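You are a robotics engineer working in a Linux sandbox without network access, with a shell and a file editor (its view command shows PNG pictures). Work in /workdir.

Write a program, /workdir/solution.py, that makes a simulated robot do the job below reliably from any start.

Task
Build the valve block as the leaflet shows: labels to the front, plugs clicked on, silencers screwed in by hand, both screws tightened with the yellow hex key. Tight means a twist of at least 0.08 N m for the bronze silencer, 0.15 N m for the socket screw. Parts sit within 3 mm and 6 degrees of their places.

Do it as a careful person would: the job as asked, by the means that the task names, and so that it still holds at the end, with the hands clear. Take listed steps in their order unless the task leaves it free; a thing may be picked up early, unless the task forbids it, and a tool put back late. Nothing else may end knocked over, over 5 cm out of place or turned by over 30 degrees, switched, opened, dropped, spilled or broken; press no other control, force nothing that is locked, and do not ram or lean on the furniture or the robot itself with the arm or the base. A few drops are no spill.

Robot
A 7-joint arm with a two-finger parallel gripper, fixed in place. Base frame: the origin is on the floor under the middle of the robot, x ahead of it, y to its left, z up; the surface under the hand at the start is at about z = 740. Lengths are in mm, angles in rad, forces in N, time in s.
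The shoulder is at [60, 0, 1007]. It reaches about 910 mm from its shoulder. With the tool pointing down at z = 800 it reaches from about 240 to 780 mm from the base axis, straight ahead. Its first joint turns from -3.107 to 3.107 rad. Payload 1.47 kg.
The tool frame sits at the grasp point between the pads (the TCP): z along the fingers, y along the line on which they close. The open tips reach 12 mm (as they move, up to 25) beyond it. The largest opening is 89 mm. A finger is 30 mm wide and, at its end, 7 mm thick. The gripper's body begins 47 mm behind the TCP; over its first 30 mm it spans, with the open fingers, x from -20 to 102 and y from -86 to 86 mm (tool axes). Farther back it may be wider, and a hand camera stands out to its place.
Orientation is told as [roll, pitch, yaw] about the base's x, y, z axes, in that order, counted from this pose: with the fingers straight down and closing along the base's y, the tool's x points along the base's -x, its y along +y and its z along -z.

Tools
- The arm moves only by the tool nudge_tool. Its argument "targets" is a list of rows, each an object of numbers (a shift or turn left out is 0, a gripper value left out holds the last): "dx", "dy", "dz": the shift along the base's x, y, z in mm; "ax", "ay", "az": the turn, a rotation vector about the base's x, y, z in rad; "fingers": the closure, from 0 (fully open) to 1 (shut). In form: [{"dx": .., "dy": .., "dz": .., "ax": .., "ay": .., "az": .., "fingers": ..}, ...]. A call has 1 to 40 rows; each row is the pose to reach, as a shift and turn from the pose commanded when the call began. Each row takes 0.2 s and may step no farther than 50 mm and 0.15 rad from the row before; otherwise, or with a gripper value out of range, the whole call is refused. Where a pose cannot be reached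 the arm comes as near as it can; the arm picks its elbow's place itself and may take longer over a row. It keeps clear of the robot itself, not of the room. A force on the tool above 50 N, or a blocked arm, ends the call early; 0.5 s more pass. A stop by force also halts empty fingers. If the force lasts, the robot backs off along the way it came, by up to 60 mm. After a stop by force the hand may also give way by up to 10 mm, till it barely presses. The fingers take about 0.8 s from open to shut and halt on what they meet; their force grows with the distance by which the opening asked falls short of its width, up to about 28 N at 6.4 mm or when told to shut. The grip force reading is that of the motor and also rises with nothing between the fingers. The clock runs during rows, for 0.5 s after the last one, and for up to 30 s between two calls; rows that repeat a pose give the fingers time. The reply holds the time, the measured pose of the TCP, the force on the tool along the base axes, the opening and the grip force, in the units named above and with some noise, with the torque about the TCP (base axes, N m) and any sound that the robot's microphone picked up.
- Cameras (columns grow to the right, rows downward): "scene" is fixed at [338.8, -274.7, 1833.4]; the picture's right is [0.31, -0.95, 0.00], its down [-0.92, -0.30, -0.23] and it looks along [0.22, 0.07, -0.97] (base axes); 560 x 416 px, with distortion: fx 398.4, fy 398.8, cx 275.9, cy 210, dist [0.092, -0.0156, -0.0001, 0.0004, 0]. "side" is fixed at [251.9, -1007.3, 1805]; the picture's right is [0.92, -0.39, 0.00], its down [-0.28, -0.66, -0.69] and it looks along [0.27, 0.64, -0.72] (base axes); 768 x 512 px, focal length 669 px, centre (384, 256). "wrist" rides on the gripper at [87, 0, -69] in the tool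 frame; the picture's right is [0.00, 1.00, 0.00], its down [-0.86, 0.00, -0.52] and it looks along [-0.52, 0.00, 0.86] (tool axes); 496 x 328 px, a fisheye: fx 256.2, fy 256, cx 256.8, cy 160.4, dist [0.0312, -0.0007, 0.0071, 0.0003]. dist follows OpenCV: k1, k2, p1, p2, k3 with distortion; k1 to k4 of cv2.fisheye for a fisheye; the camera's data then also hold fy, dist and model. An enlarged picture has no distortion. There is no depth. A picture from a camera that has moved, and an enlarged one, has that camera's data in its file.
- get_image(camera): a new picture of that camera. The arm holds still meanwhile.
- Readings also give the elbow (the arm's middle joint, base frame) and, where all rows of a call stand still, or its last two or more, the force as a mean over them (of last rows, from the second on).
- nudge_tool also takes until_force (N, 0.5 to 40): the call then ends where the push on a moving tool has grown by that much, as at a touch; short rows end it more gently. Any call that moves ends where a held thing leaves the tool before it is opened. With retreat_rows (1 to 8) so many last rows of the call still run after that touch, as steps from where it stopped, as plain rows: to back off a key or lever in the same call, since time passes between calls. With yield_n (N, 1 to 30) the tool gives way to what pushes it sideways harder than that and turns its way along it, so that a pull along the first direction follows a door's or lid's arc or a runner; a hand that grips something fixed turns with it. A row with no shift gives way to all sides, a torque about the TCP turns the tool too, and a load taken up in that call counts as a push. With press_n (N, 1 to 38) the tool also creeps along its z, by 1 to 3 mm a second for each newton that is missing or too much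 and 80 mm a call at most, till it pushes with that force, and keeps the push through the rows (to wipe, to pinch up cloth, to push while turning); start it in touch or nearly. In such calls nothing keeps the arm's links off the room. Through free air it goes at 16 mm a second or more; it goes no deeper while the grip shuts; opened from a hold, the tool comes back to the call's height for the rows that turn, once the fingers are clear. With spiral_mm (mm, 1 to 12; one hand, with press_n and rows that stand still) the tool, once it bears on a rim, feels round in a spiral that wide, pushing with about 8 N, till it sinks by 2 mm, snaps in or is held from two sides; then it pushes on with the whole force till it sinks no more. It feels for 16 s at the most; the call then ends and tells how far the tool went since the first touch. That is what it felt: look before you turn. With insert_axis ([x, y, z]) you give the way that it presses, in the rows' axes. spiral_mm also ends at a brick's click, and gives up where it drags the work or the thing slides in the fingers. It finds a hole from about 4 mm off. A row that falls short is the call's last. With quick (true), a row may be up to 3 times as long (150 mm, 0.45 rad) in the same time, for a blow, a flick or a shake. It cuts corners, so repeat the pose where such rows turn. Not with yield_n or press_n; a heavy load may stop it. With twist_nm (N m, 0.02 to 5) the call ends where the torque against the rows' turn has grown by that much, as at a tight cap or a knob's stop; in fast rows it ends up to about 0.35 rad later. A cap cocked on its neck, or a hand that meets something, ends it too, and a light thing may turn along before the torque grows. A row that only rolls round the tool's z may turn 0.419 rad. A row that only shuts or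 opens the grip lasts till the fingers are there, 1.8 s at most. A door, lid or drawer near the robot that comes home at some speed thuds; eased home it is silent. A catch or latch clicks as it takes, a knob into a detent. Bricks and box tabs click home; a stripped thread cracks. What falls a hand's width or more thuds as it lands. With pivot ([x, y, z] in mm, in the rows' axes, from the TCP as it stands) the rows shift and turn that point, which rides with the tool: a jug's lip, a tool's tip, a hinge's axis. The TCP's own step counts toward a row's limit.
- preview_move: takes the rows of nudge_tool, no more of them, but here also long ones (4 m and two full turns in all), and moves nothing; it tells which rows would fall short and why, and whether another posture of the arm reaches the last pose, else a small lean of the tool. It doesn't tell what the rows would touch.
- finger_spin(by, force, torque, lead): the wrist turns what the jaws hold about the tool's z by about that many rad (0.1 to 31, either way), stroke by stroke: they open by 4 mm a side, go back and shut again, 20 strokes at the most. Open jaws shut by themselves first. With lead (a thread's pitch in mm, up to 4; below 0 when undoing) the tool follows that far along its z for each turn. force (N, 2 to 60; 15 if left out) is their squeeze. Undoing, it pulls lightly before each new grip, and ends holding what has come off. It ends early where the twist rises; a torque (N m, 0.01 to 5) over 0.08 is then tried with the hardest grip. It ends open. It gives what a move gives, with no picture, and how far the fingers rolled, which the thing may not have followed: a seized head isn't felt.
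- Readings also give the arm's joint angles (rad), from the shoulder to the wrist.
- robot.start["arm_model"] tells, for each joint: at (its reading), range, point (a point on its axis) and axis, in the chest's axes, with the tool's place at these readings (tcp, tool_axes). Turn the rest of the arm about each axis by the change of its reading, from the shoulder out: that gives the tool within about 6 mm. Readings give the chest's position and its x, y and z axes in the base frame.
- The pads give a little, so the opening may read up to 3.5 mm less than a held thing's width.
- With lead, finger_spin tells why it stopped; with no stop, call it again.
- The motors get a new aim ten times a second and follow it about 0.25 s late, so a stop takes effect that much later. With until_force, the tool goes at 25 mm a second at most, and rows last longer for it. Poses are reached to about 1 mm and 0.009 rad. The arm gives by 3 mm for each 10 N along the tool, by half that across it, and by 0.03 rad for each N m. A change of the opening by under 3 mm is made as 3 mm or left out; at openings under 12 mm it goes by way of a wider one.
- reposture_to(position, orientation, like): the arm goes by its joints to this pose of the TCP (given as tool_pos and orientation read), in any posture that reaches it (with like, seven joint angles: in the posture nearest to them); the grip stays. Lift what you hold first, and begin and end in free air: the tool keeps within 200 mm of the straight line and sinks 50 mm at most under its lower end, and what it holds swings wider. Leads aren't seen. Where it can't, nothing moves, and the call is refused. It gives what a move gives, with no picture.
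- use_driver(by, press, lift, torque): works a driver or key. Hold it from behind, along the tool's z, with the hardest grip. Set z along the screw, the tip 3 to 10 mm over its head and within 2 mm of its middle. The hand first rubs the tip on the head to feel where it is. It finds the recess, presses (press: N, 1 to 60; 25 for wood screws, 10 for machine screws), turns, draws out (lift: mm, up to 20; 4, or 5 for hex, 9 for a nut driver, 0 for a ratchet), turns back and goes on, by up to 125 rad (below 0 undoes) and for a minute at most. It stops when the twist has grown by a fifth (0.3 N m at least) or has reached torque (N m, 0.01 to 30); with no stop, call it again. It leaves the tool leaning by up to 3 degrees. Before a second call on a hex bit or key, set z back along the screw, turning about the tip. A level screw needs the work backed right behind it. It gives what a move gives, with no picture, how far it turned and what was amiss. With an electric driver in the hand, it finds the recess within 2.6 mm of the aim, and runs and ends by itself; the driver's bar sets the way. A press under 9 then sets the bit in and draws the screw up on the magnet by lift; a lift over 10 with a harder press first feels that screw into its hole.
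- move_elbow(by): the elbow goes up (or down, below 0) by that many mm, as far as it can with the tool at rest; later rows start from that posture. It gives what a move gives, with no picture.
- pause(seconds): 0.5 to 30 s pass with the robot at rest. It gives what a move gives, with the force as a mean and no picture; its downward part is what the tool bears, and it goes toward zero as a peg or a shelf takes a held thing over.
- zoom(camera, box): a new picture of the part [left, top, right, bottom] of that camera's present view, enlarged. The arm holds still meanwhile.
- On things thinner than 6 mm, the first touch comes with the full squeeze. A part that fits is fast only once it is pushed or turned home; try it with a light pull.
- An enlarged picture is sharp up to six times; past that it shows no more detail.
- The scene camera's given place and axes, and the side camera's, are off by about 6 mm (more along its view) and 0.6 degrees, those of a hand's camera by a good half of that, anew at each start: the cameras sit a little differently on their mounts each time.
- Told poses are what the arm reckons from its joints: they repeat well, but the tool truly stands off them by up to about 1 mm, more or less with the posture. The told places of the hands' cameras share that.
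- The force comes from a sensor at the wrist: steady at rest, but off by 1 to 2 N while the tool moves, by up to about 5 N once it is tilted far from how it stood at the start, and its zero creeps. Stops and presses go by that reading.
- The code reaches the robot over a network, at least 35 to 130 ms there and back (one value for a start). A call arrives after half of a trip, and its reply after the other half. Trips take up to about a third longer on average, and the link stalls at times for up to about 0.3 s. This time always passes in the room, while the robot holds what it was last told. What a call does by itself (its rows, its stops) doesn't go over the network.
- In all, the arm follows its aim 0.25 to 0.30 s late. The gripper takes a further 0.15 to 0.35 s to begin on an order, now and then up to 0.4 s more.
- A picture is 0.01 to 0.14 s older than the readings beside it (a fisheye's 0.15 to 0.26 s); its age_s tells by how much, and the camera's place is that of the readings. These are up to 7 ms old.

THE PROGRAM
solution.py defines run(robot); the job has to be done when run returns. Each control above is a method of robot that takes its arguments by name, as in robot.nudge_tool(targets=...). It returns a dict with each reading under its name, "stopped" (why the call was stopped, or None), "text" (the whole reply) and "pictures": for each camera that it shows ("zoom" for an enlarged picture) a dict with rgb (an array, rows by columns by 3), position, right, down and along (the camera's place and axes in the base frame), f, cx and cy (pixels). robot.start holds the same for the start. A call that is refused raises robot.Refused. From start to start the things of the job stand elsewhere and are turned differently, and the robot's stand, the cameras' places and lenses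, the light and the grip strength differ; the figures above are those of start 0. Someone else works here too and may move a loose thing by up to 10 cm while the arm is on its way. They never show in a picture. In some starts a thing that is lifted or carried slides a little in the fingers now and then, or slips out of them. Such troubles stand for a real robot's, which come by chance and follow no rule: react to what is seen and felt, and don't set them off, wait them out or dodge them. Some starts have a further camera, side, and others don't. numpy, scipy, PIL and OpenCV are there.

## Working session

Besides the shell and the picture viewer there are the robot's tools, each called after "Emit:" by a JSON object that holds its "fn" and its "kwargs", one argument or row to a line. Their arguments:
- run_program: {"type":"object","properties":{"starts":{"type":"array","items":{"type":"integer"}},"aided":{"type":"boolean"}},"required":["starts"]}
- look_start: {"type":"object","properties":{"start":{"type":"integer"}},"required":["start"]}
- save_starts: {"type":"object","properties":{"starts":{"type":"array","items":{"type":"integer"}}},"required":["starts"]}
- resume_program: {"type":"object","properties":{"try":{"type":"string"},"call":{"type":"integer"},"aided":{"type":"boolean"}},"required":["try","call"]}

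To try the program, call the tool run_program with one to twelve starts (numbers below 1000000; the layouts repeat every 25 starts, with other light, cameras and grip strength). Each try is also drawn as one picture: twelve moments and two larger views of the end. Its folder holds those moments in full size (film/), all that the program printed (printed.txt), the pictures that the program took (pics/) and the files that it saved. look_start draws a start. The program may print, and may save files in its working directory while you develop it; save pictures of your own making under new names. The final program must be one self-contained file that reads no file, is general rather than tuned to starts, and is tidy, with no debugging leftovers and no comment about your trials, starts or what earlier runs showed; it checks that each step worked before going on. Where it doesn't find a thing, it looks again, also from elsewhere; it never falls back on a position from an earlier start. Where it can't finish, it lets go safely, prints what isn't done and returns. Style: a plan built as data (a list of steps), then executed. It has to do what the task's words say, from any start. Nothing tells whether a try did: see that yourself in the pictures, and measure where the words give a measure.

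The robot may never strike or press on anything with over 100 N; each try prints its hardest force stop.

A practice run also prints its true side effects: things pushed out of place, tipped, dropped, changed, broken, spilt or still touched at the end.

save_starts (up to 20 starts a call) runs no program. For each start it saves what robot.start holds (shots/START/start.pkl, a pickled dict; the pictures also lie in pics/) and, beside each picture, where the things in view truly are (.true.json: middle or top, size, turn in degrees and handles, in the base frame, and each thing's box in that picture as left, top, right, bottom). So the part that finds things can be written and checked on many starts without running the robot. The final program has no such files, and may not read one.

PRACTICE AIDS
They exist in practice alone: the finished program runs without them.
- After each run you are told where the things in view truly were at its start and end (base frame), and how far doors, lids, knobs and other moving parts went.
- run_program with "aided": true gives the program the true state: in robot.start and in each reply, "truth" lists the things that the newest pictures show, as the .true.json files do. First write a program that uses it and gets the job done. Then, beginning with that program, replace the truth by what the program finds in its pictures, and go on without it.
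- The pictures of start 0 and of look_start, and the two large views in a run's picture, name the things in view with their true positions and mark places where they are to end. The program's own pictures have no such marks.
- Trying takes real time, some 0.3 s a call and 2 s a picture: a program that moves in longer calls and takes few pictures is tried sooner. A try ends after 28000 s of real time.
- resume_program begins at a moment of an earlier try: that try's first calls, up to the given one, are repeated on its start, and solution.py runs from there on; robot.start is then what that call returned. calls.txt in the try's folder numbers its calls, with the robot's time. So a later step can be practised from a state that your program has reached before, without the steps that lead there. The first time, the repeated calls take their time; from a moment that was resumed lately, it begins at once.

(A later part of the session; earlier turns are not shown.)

```bash
cd /workdir; cat src/j_work.py
```

```text
# ---------------------------------------------------------------- fitting the parts

# How a thing goes into its seat. The kind that the seat is on. Heights over the seat: where to stop and look, where it
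# stops if it misses, and under which it has entered. Then how far over the rim it is held between tries, how far
# aside it is first let down to feel how low it hangs, from how far off it enters, and the push home.
Way = namedtuple('Way', 'base hover rim entry clear aside catch push')
WAYS = {
    SILENCER: Way(MANIFOLD, 32, 7, 5.6, 3, -5, 1.0, 0),
    VALVE: Way(MANIFOLD, 44, 8, 4, 3, 3.5, 0.9, 8),
    BLANK: Way(MANIFOLD, 44, 8, 4, 3, 3.5, 0.9, 8),
    PLUG: Way(VALVE, 30, 7.1, 3.5, 3, 3.5, 0.6, 25),
    BAR: Way(MANIFOLD, 34, 4.7, 2.4, 3, 4, 1.0, 6),
    SCREW: Way(BAR, 34, 17, 10, 3, 0, 1.8, 0),
    KEY: Way(MANIFOLD, 18, 4.8, 1.6, 7, 30, 0.85, 0),
}
INTO_STAND = Way(STAND, 60, 44, 30, 7, 14, 1.3, 0)
SPOTS = np.array([(x, y, 0) for x, y in itertools.product(np.linspace(-4.2, 4.2, 29), repeat=2)])      # round a seat
LOCAL = (2, 2, 0.1, 0.002, 0.002, 0.01)         # the slack of a mounted thing, seen from a new posture of the arm
ASTRAY = (1, 1, 0.5, 0.01, 0.01, 0.03)          # of one that may lie beside its seat
PROUD = (0.3, 0.3, 3, 0.003, 0.003, 0.01)       # and of one that may stand over it

# A thread's pitch, how deep the fingers take its head, and the twist (N m) to which it is tightened.
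Thread = namedtuple('Thread', 'pitch bite twist')
THREADS = {SILENCER: Thread(1.3, 8, 0.14), SCREW: Thread(1.25, 6.5, 0.26)}
SOCKET_FLOOR = 3.2      # over the underside of a screw's head
HEXAGON = math.pi / 3


class Fitter(Hand):
    """Carries out the steps of the plan. Each can be begun anew after it has raised Trouble."""

    def __init__(self, robot):
        super().__init__(robot)
        self.key_axes = None        # how the key was turned in its holder

    @property
    def manifold(self):
        return self.world.of(MANIFOLD)[0]

    def seat(self, place):
        return self.manifold.pose @ pose(place)

    def landing(self, seat, way):
        """The shift from a seat to the spot on a level top where the held thing is first let down."""
        if way is INTO_STAND:
            return way.aside * self.arm.tool[:3, 1] + Z * way.rim
        if way is WAYS[KEY]:
            to_bar = (self.seat((0, POSTS[0][1], BAR_TOP)) - seat)[:3, 3]
            return way.aside * level(heading(to_bar)) + Z * to_bar[2]
        return way.aside * -self.manifold.pose[:3, 1] + Z * way.rim

    def sight(self, base, seat, way, height_known):
        """From one picture, corrects the held thing's pose, and gives the seat as it lies on its base."""
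        held = self.world.held
        if held.kind is KEY:        # its black tip shows only against the bar or beside the holder's hole
            self.move(shifted(self.arm.aim, ((seat - self.held_pose)[:3, 3] + self.landing(seat, way)) * (1, 1, 0)))
        middle = (carry(self.held_pose, held.kind.heart if held.kind is BAR else Z * 10) + carry(seat, Z * way.rim)) / 2
        view = self.photo(middle, 0.7 * held.shape.radius + 28)
        screens = [*self.world.besides(base), Placed(held.shape, self.held_pose)]
        frame, proof = settle(base.shape, base.pose, view, LOCAL, pose(seat[:3, 3]), screens)
        trace('base', base.kind.name, (frame @ invert(base.pose) @ seat - seat)[:3, 3], proof)  # dev
        if not base.fixed and not sound(proof._replace(shown=1)):
            self.rise(20)
            self.world.lose(base)
            raise Trouble(f'the {base.kind.name} is not where it was')
        swivelled = held.kind is KEY and self.find_tip(view) > 0.07
        if self.sight_held(view, height_known) > 2 and height_known or swivelled:
            self.rise(20)
            raise Trouble(f'the {held.kind.name} has slid in the fingers')
        return frame @ invert(base.pose) @ seat

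    def find_tip(self, view):
        """Swings the held key's pose about the pads if a view shows its dark shaft to end elsewhere. Gives how far."""
        frame, across = view.tool @ self.in_hand, view.tool[:3, 1]
        angles = np.linspace(-0.35, 0.35, 141)
        tries = np.array([swung(frame, carry(frame, self.hold.heart), across * angle) for angle in angles])
        ends = tries[:, :3, 3] + 1.6 * Z + 3.3 * level(heading((view.camera - frame)[:3, 3]))
        darkest = np.min([view.brightness(ends + across * aside) for aside in (-2, 0, 2)], axis=0)
        dark = darkest < np.percentile(darkest, 10) + 50
        end = np.argmax(dark[:-1] & ~dark[1:])
        trace('tip', angles[end], darkest[end + 3 - 141] - darkest[end - 3])  # dev
        if dark[:end].sum() <= 10 or np.ptp(darkest[end - 3:end + 4]) < 30 or abs(angles[end]) < 0.022:
            return 0.0
        self.in_hand = invert(view.tool) @ tries[end]
        return abs(angles[end])

    def height_over(self, seat):
        return self.held_pose[2, 3] - seat[2, 3]

    def lift(self, seat, height):
        """Raises the held thing straight up to a height over a seat."""
        self.rise(max(seat[2, 3] + height - (self.arm.aim @ self.in_hand)[2, 3], 1))

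    def rests_at(self, seat, height):
        """Corrects how low the held thing hangs, now that it bears on something of known height over a seat."""
        self.in_hand = invert(self.arm.tool) @ shifted(self.held_pose, Z * (height - self.height_over(seat)))

    def approach(self, base, seat, way):
        """Brings the held thing over its seat, and finds how low it hangs by a touch beside it."""
        self.travel(shifted(seat, Z * way.hover) @ invert(self.in_hand))
        landing = self.landing(seat, way)
        self.bring(shifted(self.sight(base, seat, way, False), np.r_[landing[:2], way.hover]))
        if self.arm.go(shifted(self.arm.aim, Z * (landing[2] + 4 - way.hover)), step=4, until_force=4) and way.aside:
            if not self.feel_down(9 + way.clear):
                self.rise()
                raise Trouble(f'the {self.world.held.kind.name} did not touch its seat')
        self.check_grip()
        trace('rim', self.height_over(seat) - landing[2], self.arm.stopped)  # dev
        if abs(self.height_over(seat) - landing[2]) > 2 * way.clear:
            self.rise()
            self.world.lost_at = seat[:3, 3]
            raise Trouble(f'the {self.world.held.kind.name} met something over its seat')
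        if way.aside:
            self.rests_at(seat, landing[2])
            self.lift(seat, way.rim + way.clear)

    def enter(self, base, seat, way):
        """Tries the held thing at its seat, each time where the misses so far leave the best odds, till it goes in.

        Gives the seat as seen.
        """
        def caught(offsets):
            return np.exp(-np.square(np.square(offsets).sum(-1) / way.catch ** 2))

        odds = (1 + np.square(SPOTS).sum(1) / 0.8 ** 2) ** -2
        for _ in range(16):
            seen = self.sight(base, seat, way, bool(way.aside))
            spot = SPOTS[np.argmax(caught(SPOTS[:, None] - SPOTS) @ odds)]
            self.bring(shifted(seen, Z * (way.rim + 2.5) + spot))
            trace('over', spot, (self.held_pose - seen)[:3, 3])  # dev
            self.feel_down(way.rim + 6)
            odds *= 1 - 0.85 * caught(SPOTS - (self.held_pose - seen)[:3, 3] * (1, 1, 0))
            trace('tap', spot, (self.held_pose - seen)[:3, 3], self.arm.force)  # dev
            if self.height_over(seat) > way.rim + 1:
                self.rests_at(seat, way.rim)
            elif way is WAYS[KEY]:
                self.seek_hexagon(seen, way)
            elif way.entry <= self.height_over(seat) < way.rim - 0.6:       # on the lead-in, down which a push takes it
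                self.feel_down(way.rim - way.entry + 4, 8)
                trace('pushed', (self.held_pose - seen)[:3, 3], self.arm.force)  # dev
            if self.height_over(seat) < way.entry:
                return seen
            self.lift(seat, way.rim + way.clear)
        self.rise()
        raise Trouble(f'the {self.world.held.kind.name} does not go into its seat')

    def seek_hexagon(self, seat, way):
        """Turns the key, bearing lightly, till it drops into the socket or a sixth of a turn has gone by."""
        start = shifted(self.arm.aim, Z * -3)
        for angle in (0.37, 0.74, 1.11):
            if self.height_over(seat) < way.entry:
                return
            self.arm.go(swung(start, seat[:3, 3], Z * -angle), bend=0.1, twist_nm=0.15)
            if self.arm.force[2] < 2:
                self.feel_down(way.rim)
                start[2, 3] = self.arm.aim[2, 3] - 3

    def insert(self, holder, berth):
        """Sets the held thing into a berth of a holder."""
        kind = self.world.held.kind
        way = INTO_STAND if kind is KEY else WAYS[kind]._replace(aside=0)
        self.approach(holder, berth, way)
        self.let_go(self.enter(holder, berth, way))

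    def free_berth(self, kind, room, hold, grip):
        """An empty place in a holder that a thing can be set into with this grip, the key turned as it was; or None."""
        others = [thing for thing in self.world.things if not thing.kind.folds and thing.kind.count > 1]
        berths = [berth for berth in self.world.berths(kind) if all(norm((berth - thing.pose)[:3, 3]) > 15 for thing in others)]
        seats = [pose(berth[:3, 3], self.key_axes) for berth in berths] if kind is KEY else [
            each for berth in berths for each in variants(kind, berth)]
        seats.sort(key=lambda seat: norm(turn_of(invert(seat @ grip) @ self.arm.tool)))
        seats = [seat for seat in seats if self.world.held or joints_for(seat @ grip, KEY_STRETCH) is not None]
        return next((seat for seat in seats if room.takes(seat @ grip, opened(hold.width), least=1.5)), None)

    def put_away(self):
        """Puts what the hand holds back into a holder, or else on a free spot of the bench."""
        if self.world.lost_at is not None:
            self.search([TRAY, STAND])
        kind, grip, room = self.world.held.kind, invert(self.in_hand), Room(self.world.things)
        berth = self.free_berth(kind, room, self.hold, grip) if self.world.held.failures < 3 else None
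        self.world.held.failures += 0.5
        if berth is not None:
            return self.insert(self.world.of(STAND if kind is KEY else TRAY)[0], berth)
        spots = free_spots(room, kind, self.arm.tool[:3, 3])
        rests = [frame[:3, :3] for rest in kind.stations for frame in variants(kind, pose(axes=rest))]
        for lean, rest in itertools.product((0, 0.15, -0.15, 0.3, -0.3, 0.45, -0.45), rests):
            leaning = rest @ turn(self.hold.axis * lean)
            if abs(rest[2] @ self.hold.axis) < 0.05 and clears_bench(kind, self.hold, grip, leaning):
                for goal in put_down(kind, self.hold, grip, leaning, room, spots, self.arm.joints):
                    return self.set_down(goal)
        return self.lower_and_open()

    def fetch(self, kind, goal_for):
        """Ends with a thing of this kind in a grip for which `goal_for` finds a pose to take it to. Gives that pose."""
        def goal(hold, grip, leeway=0.0):
            return goal_for(kind, Room(self.world.besides(*self.world.loose(kind)), leeway), hold, grip)

        def serves(hold, grip):
            return goal(hold, grip) is not None

        held = self.world.held
        if held and (held.kind is not kind or held.failures >= 1):
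            self.put_away()
        for _ in range(7):
            if self.world.held:
                for found in (goal(self.hold, invert(self.in_hand), leeway) for leeway in (0, 1.2)):
                    if found is not None:
                        return found
                self.put_away()
            thing, pick = self.choose(kind, serves)
            pick = self.home_in(thing, pick, serves)
            trace('pick', kind.name, pick.pose, pick.hold.width, pick.grip, pick.goal)  # dev
            if kind is KEY and self.key_axes is None:
                self.key_axes = turn(Z * heading(pick.pose[:, 0]))
            self.take(thing, pick)
            if pick.goal is not None:
                self.set_down(pick.goal)
        raise Trouble(f'no grip on the {kind.name} would serve')

    def stroke(self, seat, opening):
        """How far there is room to turn the held thing clockwise from this pose on its seat."""
        tool = shifted(seat @ invert(self.in_hand), Z * 3)
        return -min(arcs(Room(self.world.things, 1.3), tool, seat[:3, 3], opening, -7 * HALF / 6, 0)[-1], default=0)

    def twist_about(self, axis):
        """The twist with which the work holds back a clockwise turn."""
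        return (self.arm.moment + np.cross((self.arm.tool[:3, 3] - axis) / 1000, self.arm.force))[2]

    def wind(self, axis, angle, goal, step):
        """Turns clockwise about an upright by an angle at most. Gives how far it went and whether the twist came."""
        arm, start, unloaded = self.arm, self.arm.aim, self.twist_about(axis)
        gone = wary = 0.0
        while gone < angle - 0.02:
            ahead = min(gone + 0.08, angle) if gone < wary else angle
            angles = [*np.linspace(gone, ahead, math.ceil((ahead - gone) / step) + 1)[1:], ahead]
            arrived = arm.follow([swung(start, axis, Z * -each) for each in angles], twist_nm=0.07 if gone >= wary else 0.3)
            self.check_grip()
            midway = (gone + ahead) / 2
            gone = midway + wrap(heading(start[:, 1]) - heading(arm.aim[:, 1]) - midway)
            felt = self.twist_about(axis) - unloaded
            trace('wind', gone, felt, arm.force, arm.stopped)  # dev
            if felt > goal:
                arm.go(swung(arm.aim, axis, Z * 0.05))
                return gone, True
            if not arrived or felt > 0.05:
                wary = gone + 0.2
        return gone, False

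    def swing(self, axis, angle):
        """Turns the hand, which is clear of the work, about an upright."""
        start = self.arm.aim
        rows = [swung(start, axis, Z * each) for each in np.linspace(0, angle, math.ceil(abs(angle) / 0.28) + 1)]
        if not self.arm.follow(rows[1:] + rows[-1:], quick=True):
            self.check_grip()
            raise Trouble(f'the hand did not turn: {self.arm.stopped}')

    def measure(self, thing, seat, slack, view):
        """Where a view shows a thing that should be on a seat, in the seat's frame; None if it is not there."""
        manifold, screens = self.manifold, self.world.besides(thing)
        seen = fit(manifold.shape, manifold.pose, [view], LOCAL, pose(seat[:3, 3]), 2.5, self.world.besides(manifold))
        drift = seen @ invert(manifold.pose)
        if norm((drift @ seat - seat)[:3, 3]) > 1.5:
            drift = np.eye(4)
        frame, proof = settle(thing.shape, drift @ thing.pose, view, slack, screens=screens)
        found = invert(drift @ seat) @ thing.kind.like(frame, seat)
        trace('measured', thing.kind.name, (drift @ seat - seat)[:3, 3], twist_of(found), proof)  # dev
        return found if min(proof.paint, proof.edges) > 0.5 and proof.paint + proof.edges > 1.25 else None

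    def find_on(self, thing, seat, slack, within):
        """A thing's pose in its seat's frame, if it is seen within some mm of it, from here or from either end."""
        radius, along = thing.shape.radius + 22, heading(self.manifold.pose[:, 0])
        looks = [functools.partial(self.look_at, thing.middle, radius, 110 + radius, along + side) for side in (0.7, HALF - 0.7)]
        for look in [functools.partial(self.photo, thing.middle, radius), *looks]:
            found = self.measure(thing, seat, slack, look())
            if found is not None and thing.kind.gap(found, np.eye(4)) < within:
                return found
        return None

    def mount(self, kind, place):
        """Puts a part on its seat, pushes it home or starts its thread, and checks that it is there. Gives the part."""
        world, way, nominal = self.world, WAYS[kind], self.seat(place)
        if world.mounted(kind, nominal):
            return world.mounted(kind, nominal)
        seat = self.fetch(kind, functools.partial(seat_for, nominal))
        base = min((thing for thing in world.of(way.base) if thing.fixed), key=lambda thing: norm((thing.pose - seat)[:3, 3]))
        world.held.failures += 0.5
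        self.arm.snapped = False
        self.approach(base, seat, way)
        seen = self.enter(base, seat, way)
        if way.push:
            self.feel_down(way.push / 2 + 4, way.push, 0.8)
        height = self.height_over(seat)
        trace('home', height, self.arm.snapped)  # dev
        if kind in THREADS:
            self.move(shifted(self.arm.aim, Z * -1.2))
            gone, _ = self.wind(seen[:3, 3], min(self.stroke(seat, opened(self.hold.width)), 3.0), THREADS[kind].twist, 0.14)
            height -= gone * THREADS[kind].pitch / math.tau
        thing = self.let_go(shifted(nominal, Z * height * (kind in THREADS)), 40)
        thing.clicked = kind is PLUG and self.arm.snapped
        if not thing.clicked and self.find_on(thing, thing.pose, ASTRAY, 2.8) is None:
            world.lose(thing)
            raise Trouble(f'the {kind.name} is not on its seat')
        thing.fixed = True
        return thing

    def press_home(self, kind, place):
        """Presses on a plug with the shut fingers if it has not been heard to click."""
        seat, plug, top = self.seat(place), self.mount(kind, place), kind.shape.hull[:, 2].max()
        if not plug.clicked:
            self.arm.snapped = False
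            self.travel(hand_down(carry(seat, Z * (top + tip_depth(0) + 8)), heading(seat[:, 0]) + HALF), 0)
            self.feel_down(30, 28, 1)
            self.rise()
            plug.clicked = self.arm.snapped
            trace('pressed', plug.clicked)  # dev
            if not plug.clicked and self.find_on(plug, seat, PROUD, 1.0) is None:
                raise Trouble(f'the {kind.name} has not clicked on')

    def turn_by_hand(self, kind, place, proud):
        """Turns a threaded part with the fingers: till it is tight, or only till it stands `proud` mm over its seat."""
        seat, thread, hold = self.seat(place), THREADS[kind], HOLDS[kind][0]
        thing, opening = self.mount(kind, place), opened(hold.width)
        over = kind.shape.hull[:, 2].max() - thread.bite + tip_depth(hold.width)
        room = Room(self.world.besides(thing))
        high, low = sector(room, hand_down(seat[:3, 3] + Z * (over + proud), 0), seat[:3, 3], opening)
        for _ in range(4):
            above = hand_down(thing.pose[:3, 3] + Z * (over + 25), high)
            self.travel(above, opening)
            found = self.find_on(thing, seat, PROUD, 12)
            if found is None:
                self.world.lose(thing)
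                raise Trouble(f'the {kind.name} is not in its thread')
            thing.pose = shifted(seat, Z * found[2, 3])
            if proud and found[2, 3] < proud + 0.8:
                return
            self.travel(above)
            axis = settle(kind.shape, thing.pose, self.photo(thing.middle, 40), LOCAL, screens=self.world.besides(thing))[0][:3, 3]
            self.move(hand_down(axis + Z * over, high), step=5, until_force=5)
            to_go = (found[2, 3] - (proud or -2.5)) / thread.pitch * math.tau
            while to_go > 0.3:
                self.arm.grip(0)
                if abs(self.arm.opening - hold.width) > 3:
                    raise Trouble(f'the fingers missed the {kind.name}')
                gone, tight = self.wind(axis, min(high - low, to_go), thread.twist / 2 if proud else thread.twist, 0.14 if proud else 0.1)
                self.arm.grip(opening)
                to_go -= gone
                thing.pose = shifted(seat, Z * max(thing.pose[2, 3] - seat[2, 3] - gone * thread.pitch / math.tau, 0))
                if tight:
                    self.rise(25)
                    return self.check_tight(thing, seat)
                if to_go > 0.3:
                    self.swing(axis, gone)
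                    self.move(hand_down(np.r_[axis[:2], thing.pose[2, 3] + over], high))
            self.rise(25)
        raise Trouble(f'the {kind.name} does not run down')

    def check_tight(self, thing, seat):
        if self.find_on(thing, seat, PROUD, 1.9) is None:
            raise Trouble(f'the {thing.kind.name} has stuck short of its seat')
        thing.pose = seat

    def tighten_with_key(self, kind, place):
        """Turns a screw with the key, stroke by stroke, till it is tight."""
        seat, thread, way = self.seat(place), THREADS[kind], WAYS[KEY]
        screw, manifold = self.world.mounted(kind, seat), self.manifold
        socket = first = self.fetch(KEY, functools.partial(seat_for, shifted(screw.pose, Z * SOCKET_FLOOR)))
        stroke = self.stroke(socket, self.hold.width)
        self.world.held.failures += 0.5
        self.approach(manifold, socket, way)
        for _ in range(16):
            axis = self.enter(manifold, socket, way)[:3, 3]
            used = wrap(heading(first[:, 0]) - heading(self.held_pose[:, 0]))
            gone, tight = self.wind(axis, stroke - used, thread.twist, 0.1)
            screw.pose = shifted(seat, Z * max(screw.pose[2, 3] - seat[2, 3] - gone * thread.pitch / math.tau, 0))
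            if not tight:
                self.move(swung(self.arm.aim, axis, Z * 0.04))
            self.lift(socket, way.rim + way.clear)
            if tight:
                self.world.held.failures = 0
                self.rise(12)
                return self.check_tight(screw, seat)
            back = HEXAGON * math.floor((used + gone) / HEXAGON)
            self.swing(axis, back)
            socket = pose(screw.pose[:3, 3] + Z * SOCKET_FLOOR, turn(Z * heading(self.held_pose[:, 0])))
        raise Trouble(f'the {kind.name} does not get tight')

    def return_key(self):
        """Puts the key back into its holder, turned as it was, and looks that it stands there."""
        world = self.world
        if not world.of(STAND) or world.lost_at is not None:
            self.search([STAND, KEY])
        if not world.of(STAND):
            raise Trouble('the key holder is not to be seen')
        if not any(world.berthed(KEY, key.pose) for key in world.of(KEY)):
            berth = self.fetch(KEY, self.free_berth)
            self.insert(world.of(STAND)[0], berth)
        (key,) = world.of(KEY)
        if world.examine(key, self.photo(key.middle, key.shape.radius + 22)) is None or not world.berthed(KEY, key.pose):
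            world.lose(key)
            raise Trouble('the key is not in its holder')

    def inspect(self):
        """Looks at the parts on top of the finished block from both ends, and leaves the hand clear of it."""
        frame = self.manifold.pose
        for x, side in ((-55, HALF + 0.5), (55, -0.5)):
            self.look_at(carry(frame, (x, 0, 30)), 90, 200, heading(frame[:, 0]) + side)
            for thing in self.world.things:
                if thing.kind in (SILENCER, PLUG, BAR, SCREW) and carry(invert(frame), thing.middle)[0] * x >= -1:
                    if self.find_on(thing, thing.pose, ASTRAY, 3) is None:
                        raise Trouble(f'a {thing.kind.name} is not on its seat')
        self.withdraw()

    def withdraw(self):
        self.travel(lookout(520, 0, math.copysign(QUARTER, -self.arm.tool[1, 0])))

    def leave(self):
        """Puts down what the hand holds, as well as can be, and takes the hand away."""
        for action in (self.put_away, self.lower_and_open, self.withdraw):
            try:
                if self.world.held or action == self.withdraw:
                    action()
            except (Trouble, self.arm.robot.Refused):
                pass
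```

```bash
cd /workdir; cat src/k_run.py; cat dev/L.sh; sed -n 26,45p runs/032_start120/calls.txt | cut -c1-260; ls runs/032_start120
```

```text
# ---------------------------------------------------------------- the job

Step = namedtuple('Step', 'words skill details')
PLAN = [Step('find the parts', Fitter.look_round, ())]
for end, port in zip(('left', 'right'), PORTS):
    PLAN += [Step(f'start the {end} silencer in its port', Fitter.mount, (SILENCER, (*port, 0))),
             Step(f'screw the {end} silencer tight by hand', Fitter.turn_by_hand, (SILENCER, (*port, 0), 0))]
for number, x in enumerate(STATIONS[:3], 1):
    PLAN += [Step(f'put a valve on station {number}', Fitter.mount, (VALVE, (x, 0, 0)))]
PLAN += [Step('put the blanking block on station 4', Fitter.mount, (BLANK, (STATIONS[3], 0, 0)))]
for number, x in enumerate(STATIONS[:3], 1):
    PLAN += [Step(f'put a plug on valve {number}', Fitter.mount, (PLUG, (x, 14, 34))),
             Step(f'see that plug {number} has clicked on', Fitter.press_home, (PLUG, (x, 14, 34)))]
PLAN += [Step('lay the clamp bar on its posts', Fitter.mount, (BAR, (0, -12, 34)))]
for end, post in zip(('left', 'right'), POSTS):
    PLAN += [Step(f'start the {end} screw in its post', Fitter.mount, (SCREW, (*post, BAR_TOP))),
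             Step(f'run the {end} screw down', Fitter.turn_by_hand, (SCREW, (*post, BAR_TOP), 1.0))]
for end, post in zip(('left', 'right'), POSTS):
    PLAN += [Step(f'tighten the {end} screw with the key', Fitter.tighten_with_key, (SCREW, (*post, BAR_TOP)))]
PLAN += [Step('put the key back', Fitter.return_key, ()), Step('check the finished block', Fitter.inspect, ())]
ATTEMPTS = 10


def carry_out(fitter, step):
    for _ in range(ATTEMPTS):
        try:
            step.skill(fitter, *step.details)
            return True
        except (Trouble, fitter.arm.robot.Refused) as trouble:
            print(f'{step.words}: {trouble}')
    return False


def run(robot):
    fitter = Fitter(robot)
    for number, step in enumerate(PLAN):
        if not carry_out(fitter, step):
            fitter.leave()
            print('Not done:', '; '.join(rest.words for rest in PLAN[number:]))
            return
    print('The valve block is built.')
L(){ awk -v a=$2 -v b=$3 '$1>=a && $1<=b' runs/$1/log.txt | sed 's/stopped in row [0-9]*: the //; s/force on the tool changed by as much as was asked/F/' | cut -c1-${4:-170}; }
26 35.3 s zoom
27 60.7 s reposture_to
28 62.7 s nudge_tool
29 62.8 s zoom
30 64.5 s nudge_tool
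31 67.5 s nudge_tool
32 67.7 s zoom
33 69.2 s nudge_tool
34 70.4 s nudge_tool
35 71.8 s nudge_tool
36 73.2 s reposture_to
37 74.2 s nudge_tool
38 75.9 s nudge_tool
39 76.0 s zoom
40 79.7 s reposture_to
41 80.7 s nudge_tool
42 80.8 s zoom
43 84.3 s reposture_to
44 85.4 s nudge_tool
45 85.5 s zoom
calls.txt
film
film.png
log.txt
pics
printed.txt
solution.py
state00.pkl
state01.pkl
state02.pkl
state03.pkl
views.pkl
```

```bash
cd /workdir; grep -n "" runs/032_start120/log.txt | sed -n 1,400p | awk '$2>=29 && $2<=46' | cut -c1-220 | head -40; cat runs/032_start120/printed.txt | head -30; cat dev/harness.py
```

```text
35:  29   62.7 examined silencer <[ 488.  -276.3  766. ] yaw -3.06 zz 1.00> P(a536 s1.00 p0.96 e0.94 m281) [(1, 0)]
36:  29   62.7 pick silencer <[ 488.  -276.3  766. ] yaw -0.37 zz 1.00> 19 <[ 0.  0. 41.] yaw 1.57 zz -1.00> None
37:  32   67.5 before closing P(a605 s1.00 p0.89 e0.93 m265) 0.068
38:  36   73.2 >> heard: thud
39:  36   73.2 >> stopped: the held thing left the tool
40:  37   74.2 !! start the left silencer in its port: the silencer slipped out of the fingers
41:  38   75.9 >> heard: thud, thud
[37] start the left silencer in its port: the silencer slipped out of the fingers
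[191] start the right silencer in its port: no silencer is to be seen
[234] start the right silencer in its port: no silencer is to be seen
[277] start the right silencer in its port: no silencer is to be seen
[320] start the right silencer in its port: no silencer is to be seen
[363] start the right silencer in its port: no silencer is to be seen
[406] start the right silencer in its port: no silencer is to be seen
[449] start the right silencer in its port: no silencer is to be seen
[492] start the right silencer in its port: no silencer is to be seen
[535] start the right silencer in its port: no silencer is to be seen
[578] start the right silencer in its port: no silencer is to be seen
[580] Not done from step 3 start the right silencer in its port


# ================================================================ dev harness
import builtins, pickle, copyreg, os, time, traceback, glob
np.set_printoptions(suppress=True, linewidth=250, precision=2)
class Dev:
    calls = 0; t = 0.0; log = open('log.txt', 'w'); views = []; fitter = None
def _fmt(a):
    if isinstance(a, np.ndarray) and a.shape == (4, 4):
        return '<%s yaw %.2f zz %.2f>' % (np.round(a[:3, 3], 1), heading(a[:, 0]), a[2, 2])
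    if isinstance(a, Proof): return 'P(a%d s%.2f p%.2f e%.2f m%d)' % a
    if isinstance(a, (float, np.floating)): return '%.3f' % a
    if isinstance(a, np.ndarray) and a.shape == (6,): return '%s%s' % (np.round(a[:3], 2), np.array2string(a[3:], precision=3))
    if isinstance(a, str): return a.split(';')[0][:110] if a.startswith('stopped') else a
    return str(a)
def trace(*args):
    if args[0] == 'view':
        v, f = args[1], Dev.fitter
        Dev.views.append(dict(call=Dev.calls, tool=v.tool, opening=f.arm.opening, f=v.focal, cx=v.centre[0], cy=v.centre[1], mount=f.eye.mount, cast=f.eye.cast,
                              things=[(t.kind.name, t.pose, t.fixed) for t in f.world.things], held=f.world.held and (f.world.held.kind.name, f.in_hand), truth=Dev.truth))
        pickle.dump(Dev.views, open('views.pkl', 'wb')); return
    builtins.print('%4d %6.1f' % (Dev.calls, Dev.t), *map(_fmt, args), file=Dev.log, flush=True)
def print(*args):
    builtins.print('[%d]' % Dev.calls, *args); trace('!!', *args)
class Counted:
    def __init__(self, robot): self._r = robot; self.start = robot.start; self.Refused = robot.Refused; Dev.truth = None
    def __getattr__(self, name):
        def call(**k):
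            try: r = getattr(self._r, name)(**k)
            except self._r.Refused as e: trace('REFUSED', name, str(e)[:200]); raise
            Dev.calls += 1; Dev.t = r.get('time') or Dev.t; Dev.truth = r.get('truth')
            for l in r['text'].splitlines():
                if l.startswith('heard') or 'out of reach' in l or 'passed its limit' in l or 'left the' in l or 'short' in l: trace('>>', l[:200])
            return r
        return call
def _state(f):
    th = lambda t: t and dict(t.__dict__, kind=t.kind.name, shape=None, views=[])
    return dict(things=[th(t) for t in f.world.things], held=th(f.world.held), mount=f.eye.mount, cast=f.eye.cast, lens={k: v for k, v in f.eye.lens.items()},
                arm={k: v for k, v in f.arm.__dict__.items() if k not in ('robot', 'reply')}, hold=f.hold and f.world.held and [h is f.hold for h in HOLDS[f.world.held.kind]].index(True),
                rest={k: v for k, v in f.__dict__.items() if k not in ('arm', 'world', 'eye', 'hold')}, calls=Dev.calls)
def _restore(robot, s):
    def th(d):
        k = next(k for k in KINDS if k.name == d['kind']); t = Thing(k, d['pose']); t.__dict__.update(d, kind=k, shape=k.shape); return t
    robot.start = dict(robot.start, pictures={'wrist': s['lens']}, **{'opening': 0, 'stopped': None, 'tool_pos': [0, 0, 0], 'orientation': [0, 0, 0], 'wrist_force': [0] * 3, 'moment': [0] * 3, 'joint angles': [0] * 7})
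    f = Fitter(robot); f.__dict__.update(s['rest']); f.arm.__dict__.update(s['arm']); f.eye.mount, f.eye.cast = s['mount'], s['cast']
    f.world.things = [th(d) for d in s['things']]; f.world.held = s['held'] and th(s['held'])
    f.hold = f.world.held and HOLDS[f.world.held.kind][s['hold']]; Dev.calls = s['calls']
    return f
def run(robot):
    robot = Counted(robot); first = 0
    if RESUME:
        first = RESUME[1]; fitter = _restore(robot, pickle.load(open('/workdir/runs/%s/state%02d.pkl' % RESUME, 'rb')))
    else: fitter = Fitter(robot)
    Dev.fitter = fitter
    try:
        for number, step in list(enumerate(PLAN))[first:LAST]:
            pickle.dump(_state(fitter), open('state%02d.pkl' % number, 'wb')); trace('==== step', number, step.words, 'cpu %.0f' % time.process_time())
            if number in SKIP: continue
            if not carry_out(fitter, step):
                fitter.leave(); print('Not done from step', number, step.words); return
        pickle.dump(_state(fitter), open('state%02d.pkl' % (number + 1), 'wb')); print('done')
    except Exception:
        trace(traceback.format_exc()); raise
```

View /workdir/runs/032_start120/film.png

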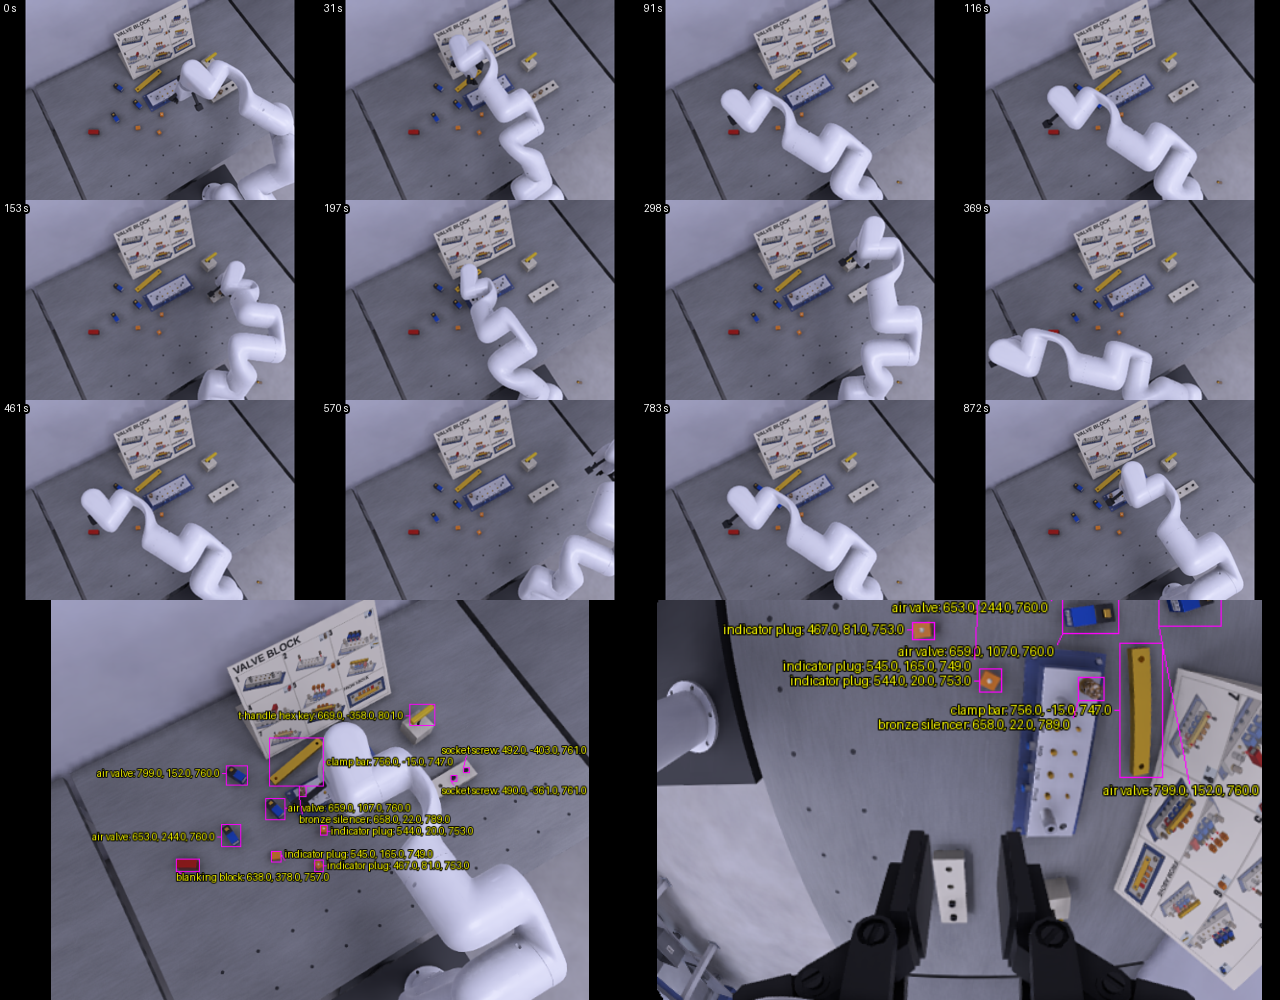

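```bash
cd /workdir; for d in runs/0*; do f=$d/log.txt; [ -f $f ] || continue; grep -H "left the tool\|slipped\|has slid" $f | cut -c1-170; done | head -120
```

```text
runs/022_start9/log.txt:  38   81.4 >> stopped in row 1: the held thing left the tool
runs/022_start9/log.txt:  38   81.4 !! start the left silencer in its port: the silencer slipped out of the fingers
runs/024_start10/log.txt: 746 1268.5 !! tighten the right screw with the key: the hex key has slid in the fingers
runs/025_start100/log.txt: 656 1147.8 >> stopped: the held thing left the tool
runs/025_start100/log.txt: 656 1147.8 !! start the right screw in its post: the screw slipped out of the fingers
runs/025_start103/log.txt: 602 1120.0 !! tighten the left screw with the key: the hex key has slid in the fingers
runs/025_start104/log.txt: 472  849.4 >> stopped in row 3: the held thing left the tool
runs/025_start104/log.txt: 472  849.4 !! start the right screw in its post: the screw slipped out of the fingers
runs/025_start109/log.txt:  93  199.7 >> stopped in row 3: the held thing left the tool
runs/025_start109/log.txt:  93  199.7 !! start the right silencer in its port: the silencer slipped out of the fingers
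runs/027_start114/log.txt:  34   70.0 >> stopped in row 3: the held thing left the tool
runs/027_start114/log.txt:  34   70.0 !! start the left silencer in its port: the silencer slipped out of the fingers
runs/027_start115/log.txt:  70  126.6 >> stopped in row 3: the held thing left the tool
runs/027_start115/log.txt:  70  126.6 !! start the right silencer in its port: the silencer slipped out of the fingers
runs/027_start115/log.txt:  94  166.4 !! start the right silencer in its port: the silencer slipped out of the fingers
runs/027_start115/log.txt: 106  192.5 >> stopped: the held thing left the tool
runs/027_start115/log.txt: 106  192.5 !! start the right silencer in its port: the hand did not get there: the held thing left the tool; the commanded pose is now the mea
runs/028_start112/log.txt:  34   80.7 >> stopped in row 3: the held thing left the tool
runs/028_start112/log.txt:  35   81.6 !! start the left silencer in its port: the silencer slipped out of the fingers
runs/028_start114/log.txt: 136  254.6 >> stopped: the held thing left the tool
runs/028_start114/log.txt: 137  255.7 !! start the right silencer in its port: the silencer slipped out of the fingers
runs/028_start115/log.txt: 203  365.2 >> stopped in row 3: the held thing left the tool
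runs/028_start115/log.txt: 204  366.3 !! start the right screw in its post: the screw slipped out of the fingers
runs/028_start116/log.txt: 338  575.2 >> stopped in row 1: the held thing left the tool
runs/029_start125/log.txt: 181  348.7 >> stopped in row 3: the held thing left the tool
runs/029_start125/log.txt: 182  349.7 !! put a valve on station 2: the valve slipped out of the fingers
runs/029_start125/log.txt: 193  370.9 >> stopped in row 3: the held thing left the tool
runs/029_start125/log.txt: 194  371.9 !! put a valve on station 2: the valve slipped out of the fingers
runs/029_start125/log.txt: 622 1084.5 !! tighten the left screw with the key: the hex key has slid in the fingers
runs/029_start128/log.txt: 659 1144.0 !! tighten the right screw with the key: the hex key has slid in the fingers
runs/029_start128/log.txt: 725 1229.0 !! put the key back: the hex key has slid in the fingers
runs/029_start128/log.txt: 742 1255.3 >> stopped in row 3: the held thing left the tool
runs/029_start128/log.txt: 743 1256.3 !! put the key back: the hex key slipped out of the fingers
runs/029_start128/log.txt: 775 1304.9 !! put the key back: the hex key has slid in the fingers
runs/030_start105/log.txt: 219  412.2 >> stopped: the held thing left the tool
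runs/030_start105/log.txt: 220  413.8 !! put a valve on station 3: the valve slipped out of the fingers
runs/030_start105/log.txt: 352  628.5 >> stopped: the held thing left the tool
runs/030_start105/log.txt: 353  629.5 !! put a plug on valve 2: the plug slipped out of the fingers
runs/030_start105/log.txt: 388  694.3 >> stopped in row 2: the held thing left the tool
runs/030_start105/log.txt: 389  695.3 !! put a plug on valve 2: the plug slipped out of the fingers
runs/030_start105/log.txt: 407  730.1 >> stopped: the held thing left the tool
runs/030_start105/log.txt: 408  731.2 !! put a plug on valve 2: the plug slipped out of the fingers
runs/030_start105/log.txt: 525  931.2 >> stopped in row 3: the held thing left the tool
runs/030_start105/log.txt: 526  932.2 !! start the left screw in its post: the screw slipped out of the fingers
runs/030_start108/log.txt: 350  632.2 >> stopped: the held thing left the tool
runs/030_start108/log.txt: 351  633.2 !! put a plug on valve 3: the plug slipped out of the fingers
runs/031_start175/log.txt: 760 1322.0 !! tighten the right screw with the key: the hex key has slid in the fingers
runs/031_start175/log.txt: 765 1329.6 !! tighten the right screw with the key: the hex key has slid in the fingers
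runs/031_start175/log.txt: 769 1333.1 !! tighten the right screw with the key: the hex key has slid in the fingers
runs/031_start175/log.txt: 773 1336.5 !! tighten the right screw with the key: the hex key has slid in the fingers
runs/031_start175/log.txt: 777 1340.0 !! tighten the right screw with the key: the hex key has slid in the fingers
runs/031_start175/log.txt: 788 1351.4 !! tighten the right screw with the key: the hex key has slid in the fingers
runs/031_start175/log.txt: 883 1479.6 !! tighten the right screw with the key: the hex key has slid in the fingers
runs/032_start120/log.txt:  36   73.2 >> stopped: the held thing left the tool
runs/032_start120/log.txt:  37   74.2 !! start the left silencer in its port: the silencer slipped out of the fingers
runs/032_start121/log.txt: 335  597.3 !! put the blanking block on station 4: the blanking block has slid in the fingers
```

```bash
cd /workdir; ls runs | tr '\n' ' '
```

```text
003_start0 004_start0 005_start0 006_start0 007_start0 008_start0 009_start0 010_start0 011_start0 012_start0 013_start0 014_start0 015_start0 016_start0 017_start0 018_start0 019_start0 019_start1 019_start10 019_start11 019_start2 019_start3 019_start4 019_start5 019_start6 019_start7 019_start8 019_start9 021_start1 021_start2 022_start1 022_start2 022_start6 022_start9 023_start2 024_start0 024_start10 024_start3 024_start9 025_start100 025_start103 025_start104 025_start109 026_start112 026_start113 026_start114 026_start115 027_start112 027_start113 027_start114 027_start115 028_start112 028_start114 028_start115 028_start116 029_start125 029_start128 029_start129 029_start136 030_start105 030_start107 030_start108 030_start150 031_start117 031_start118 031_start130 031_start175 032_start119 032_start120 032_start121 032_start200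 
```

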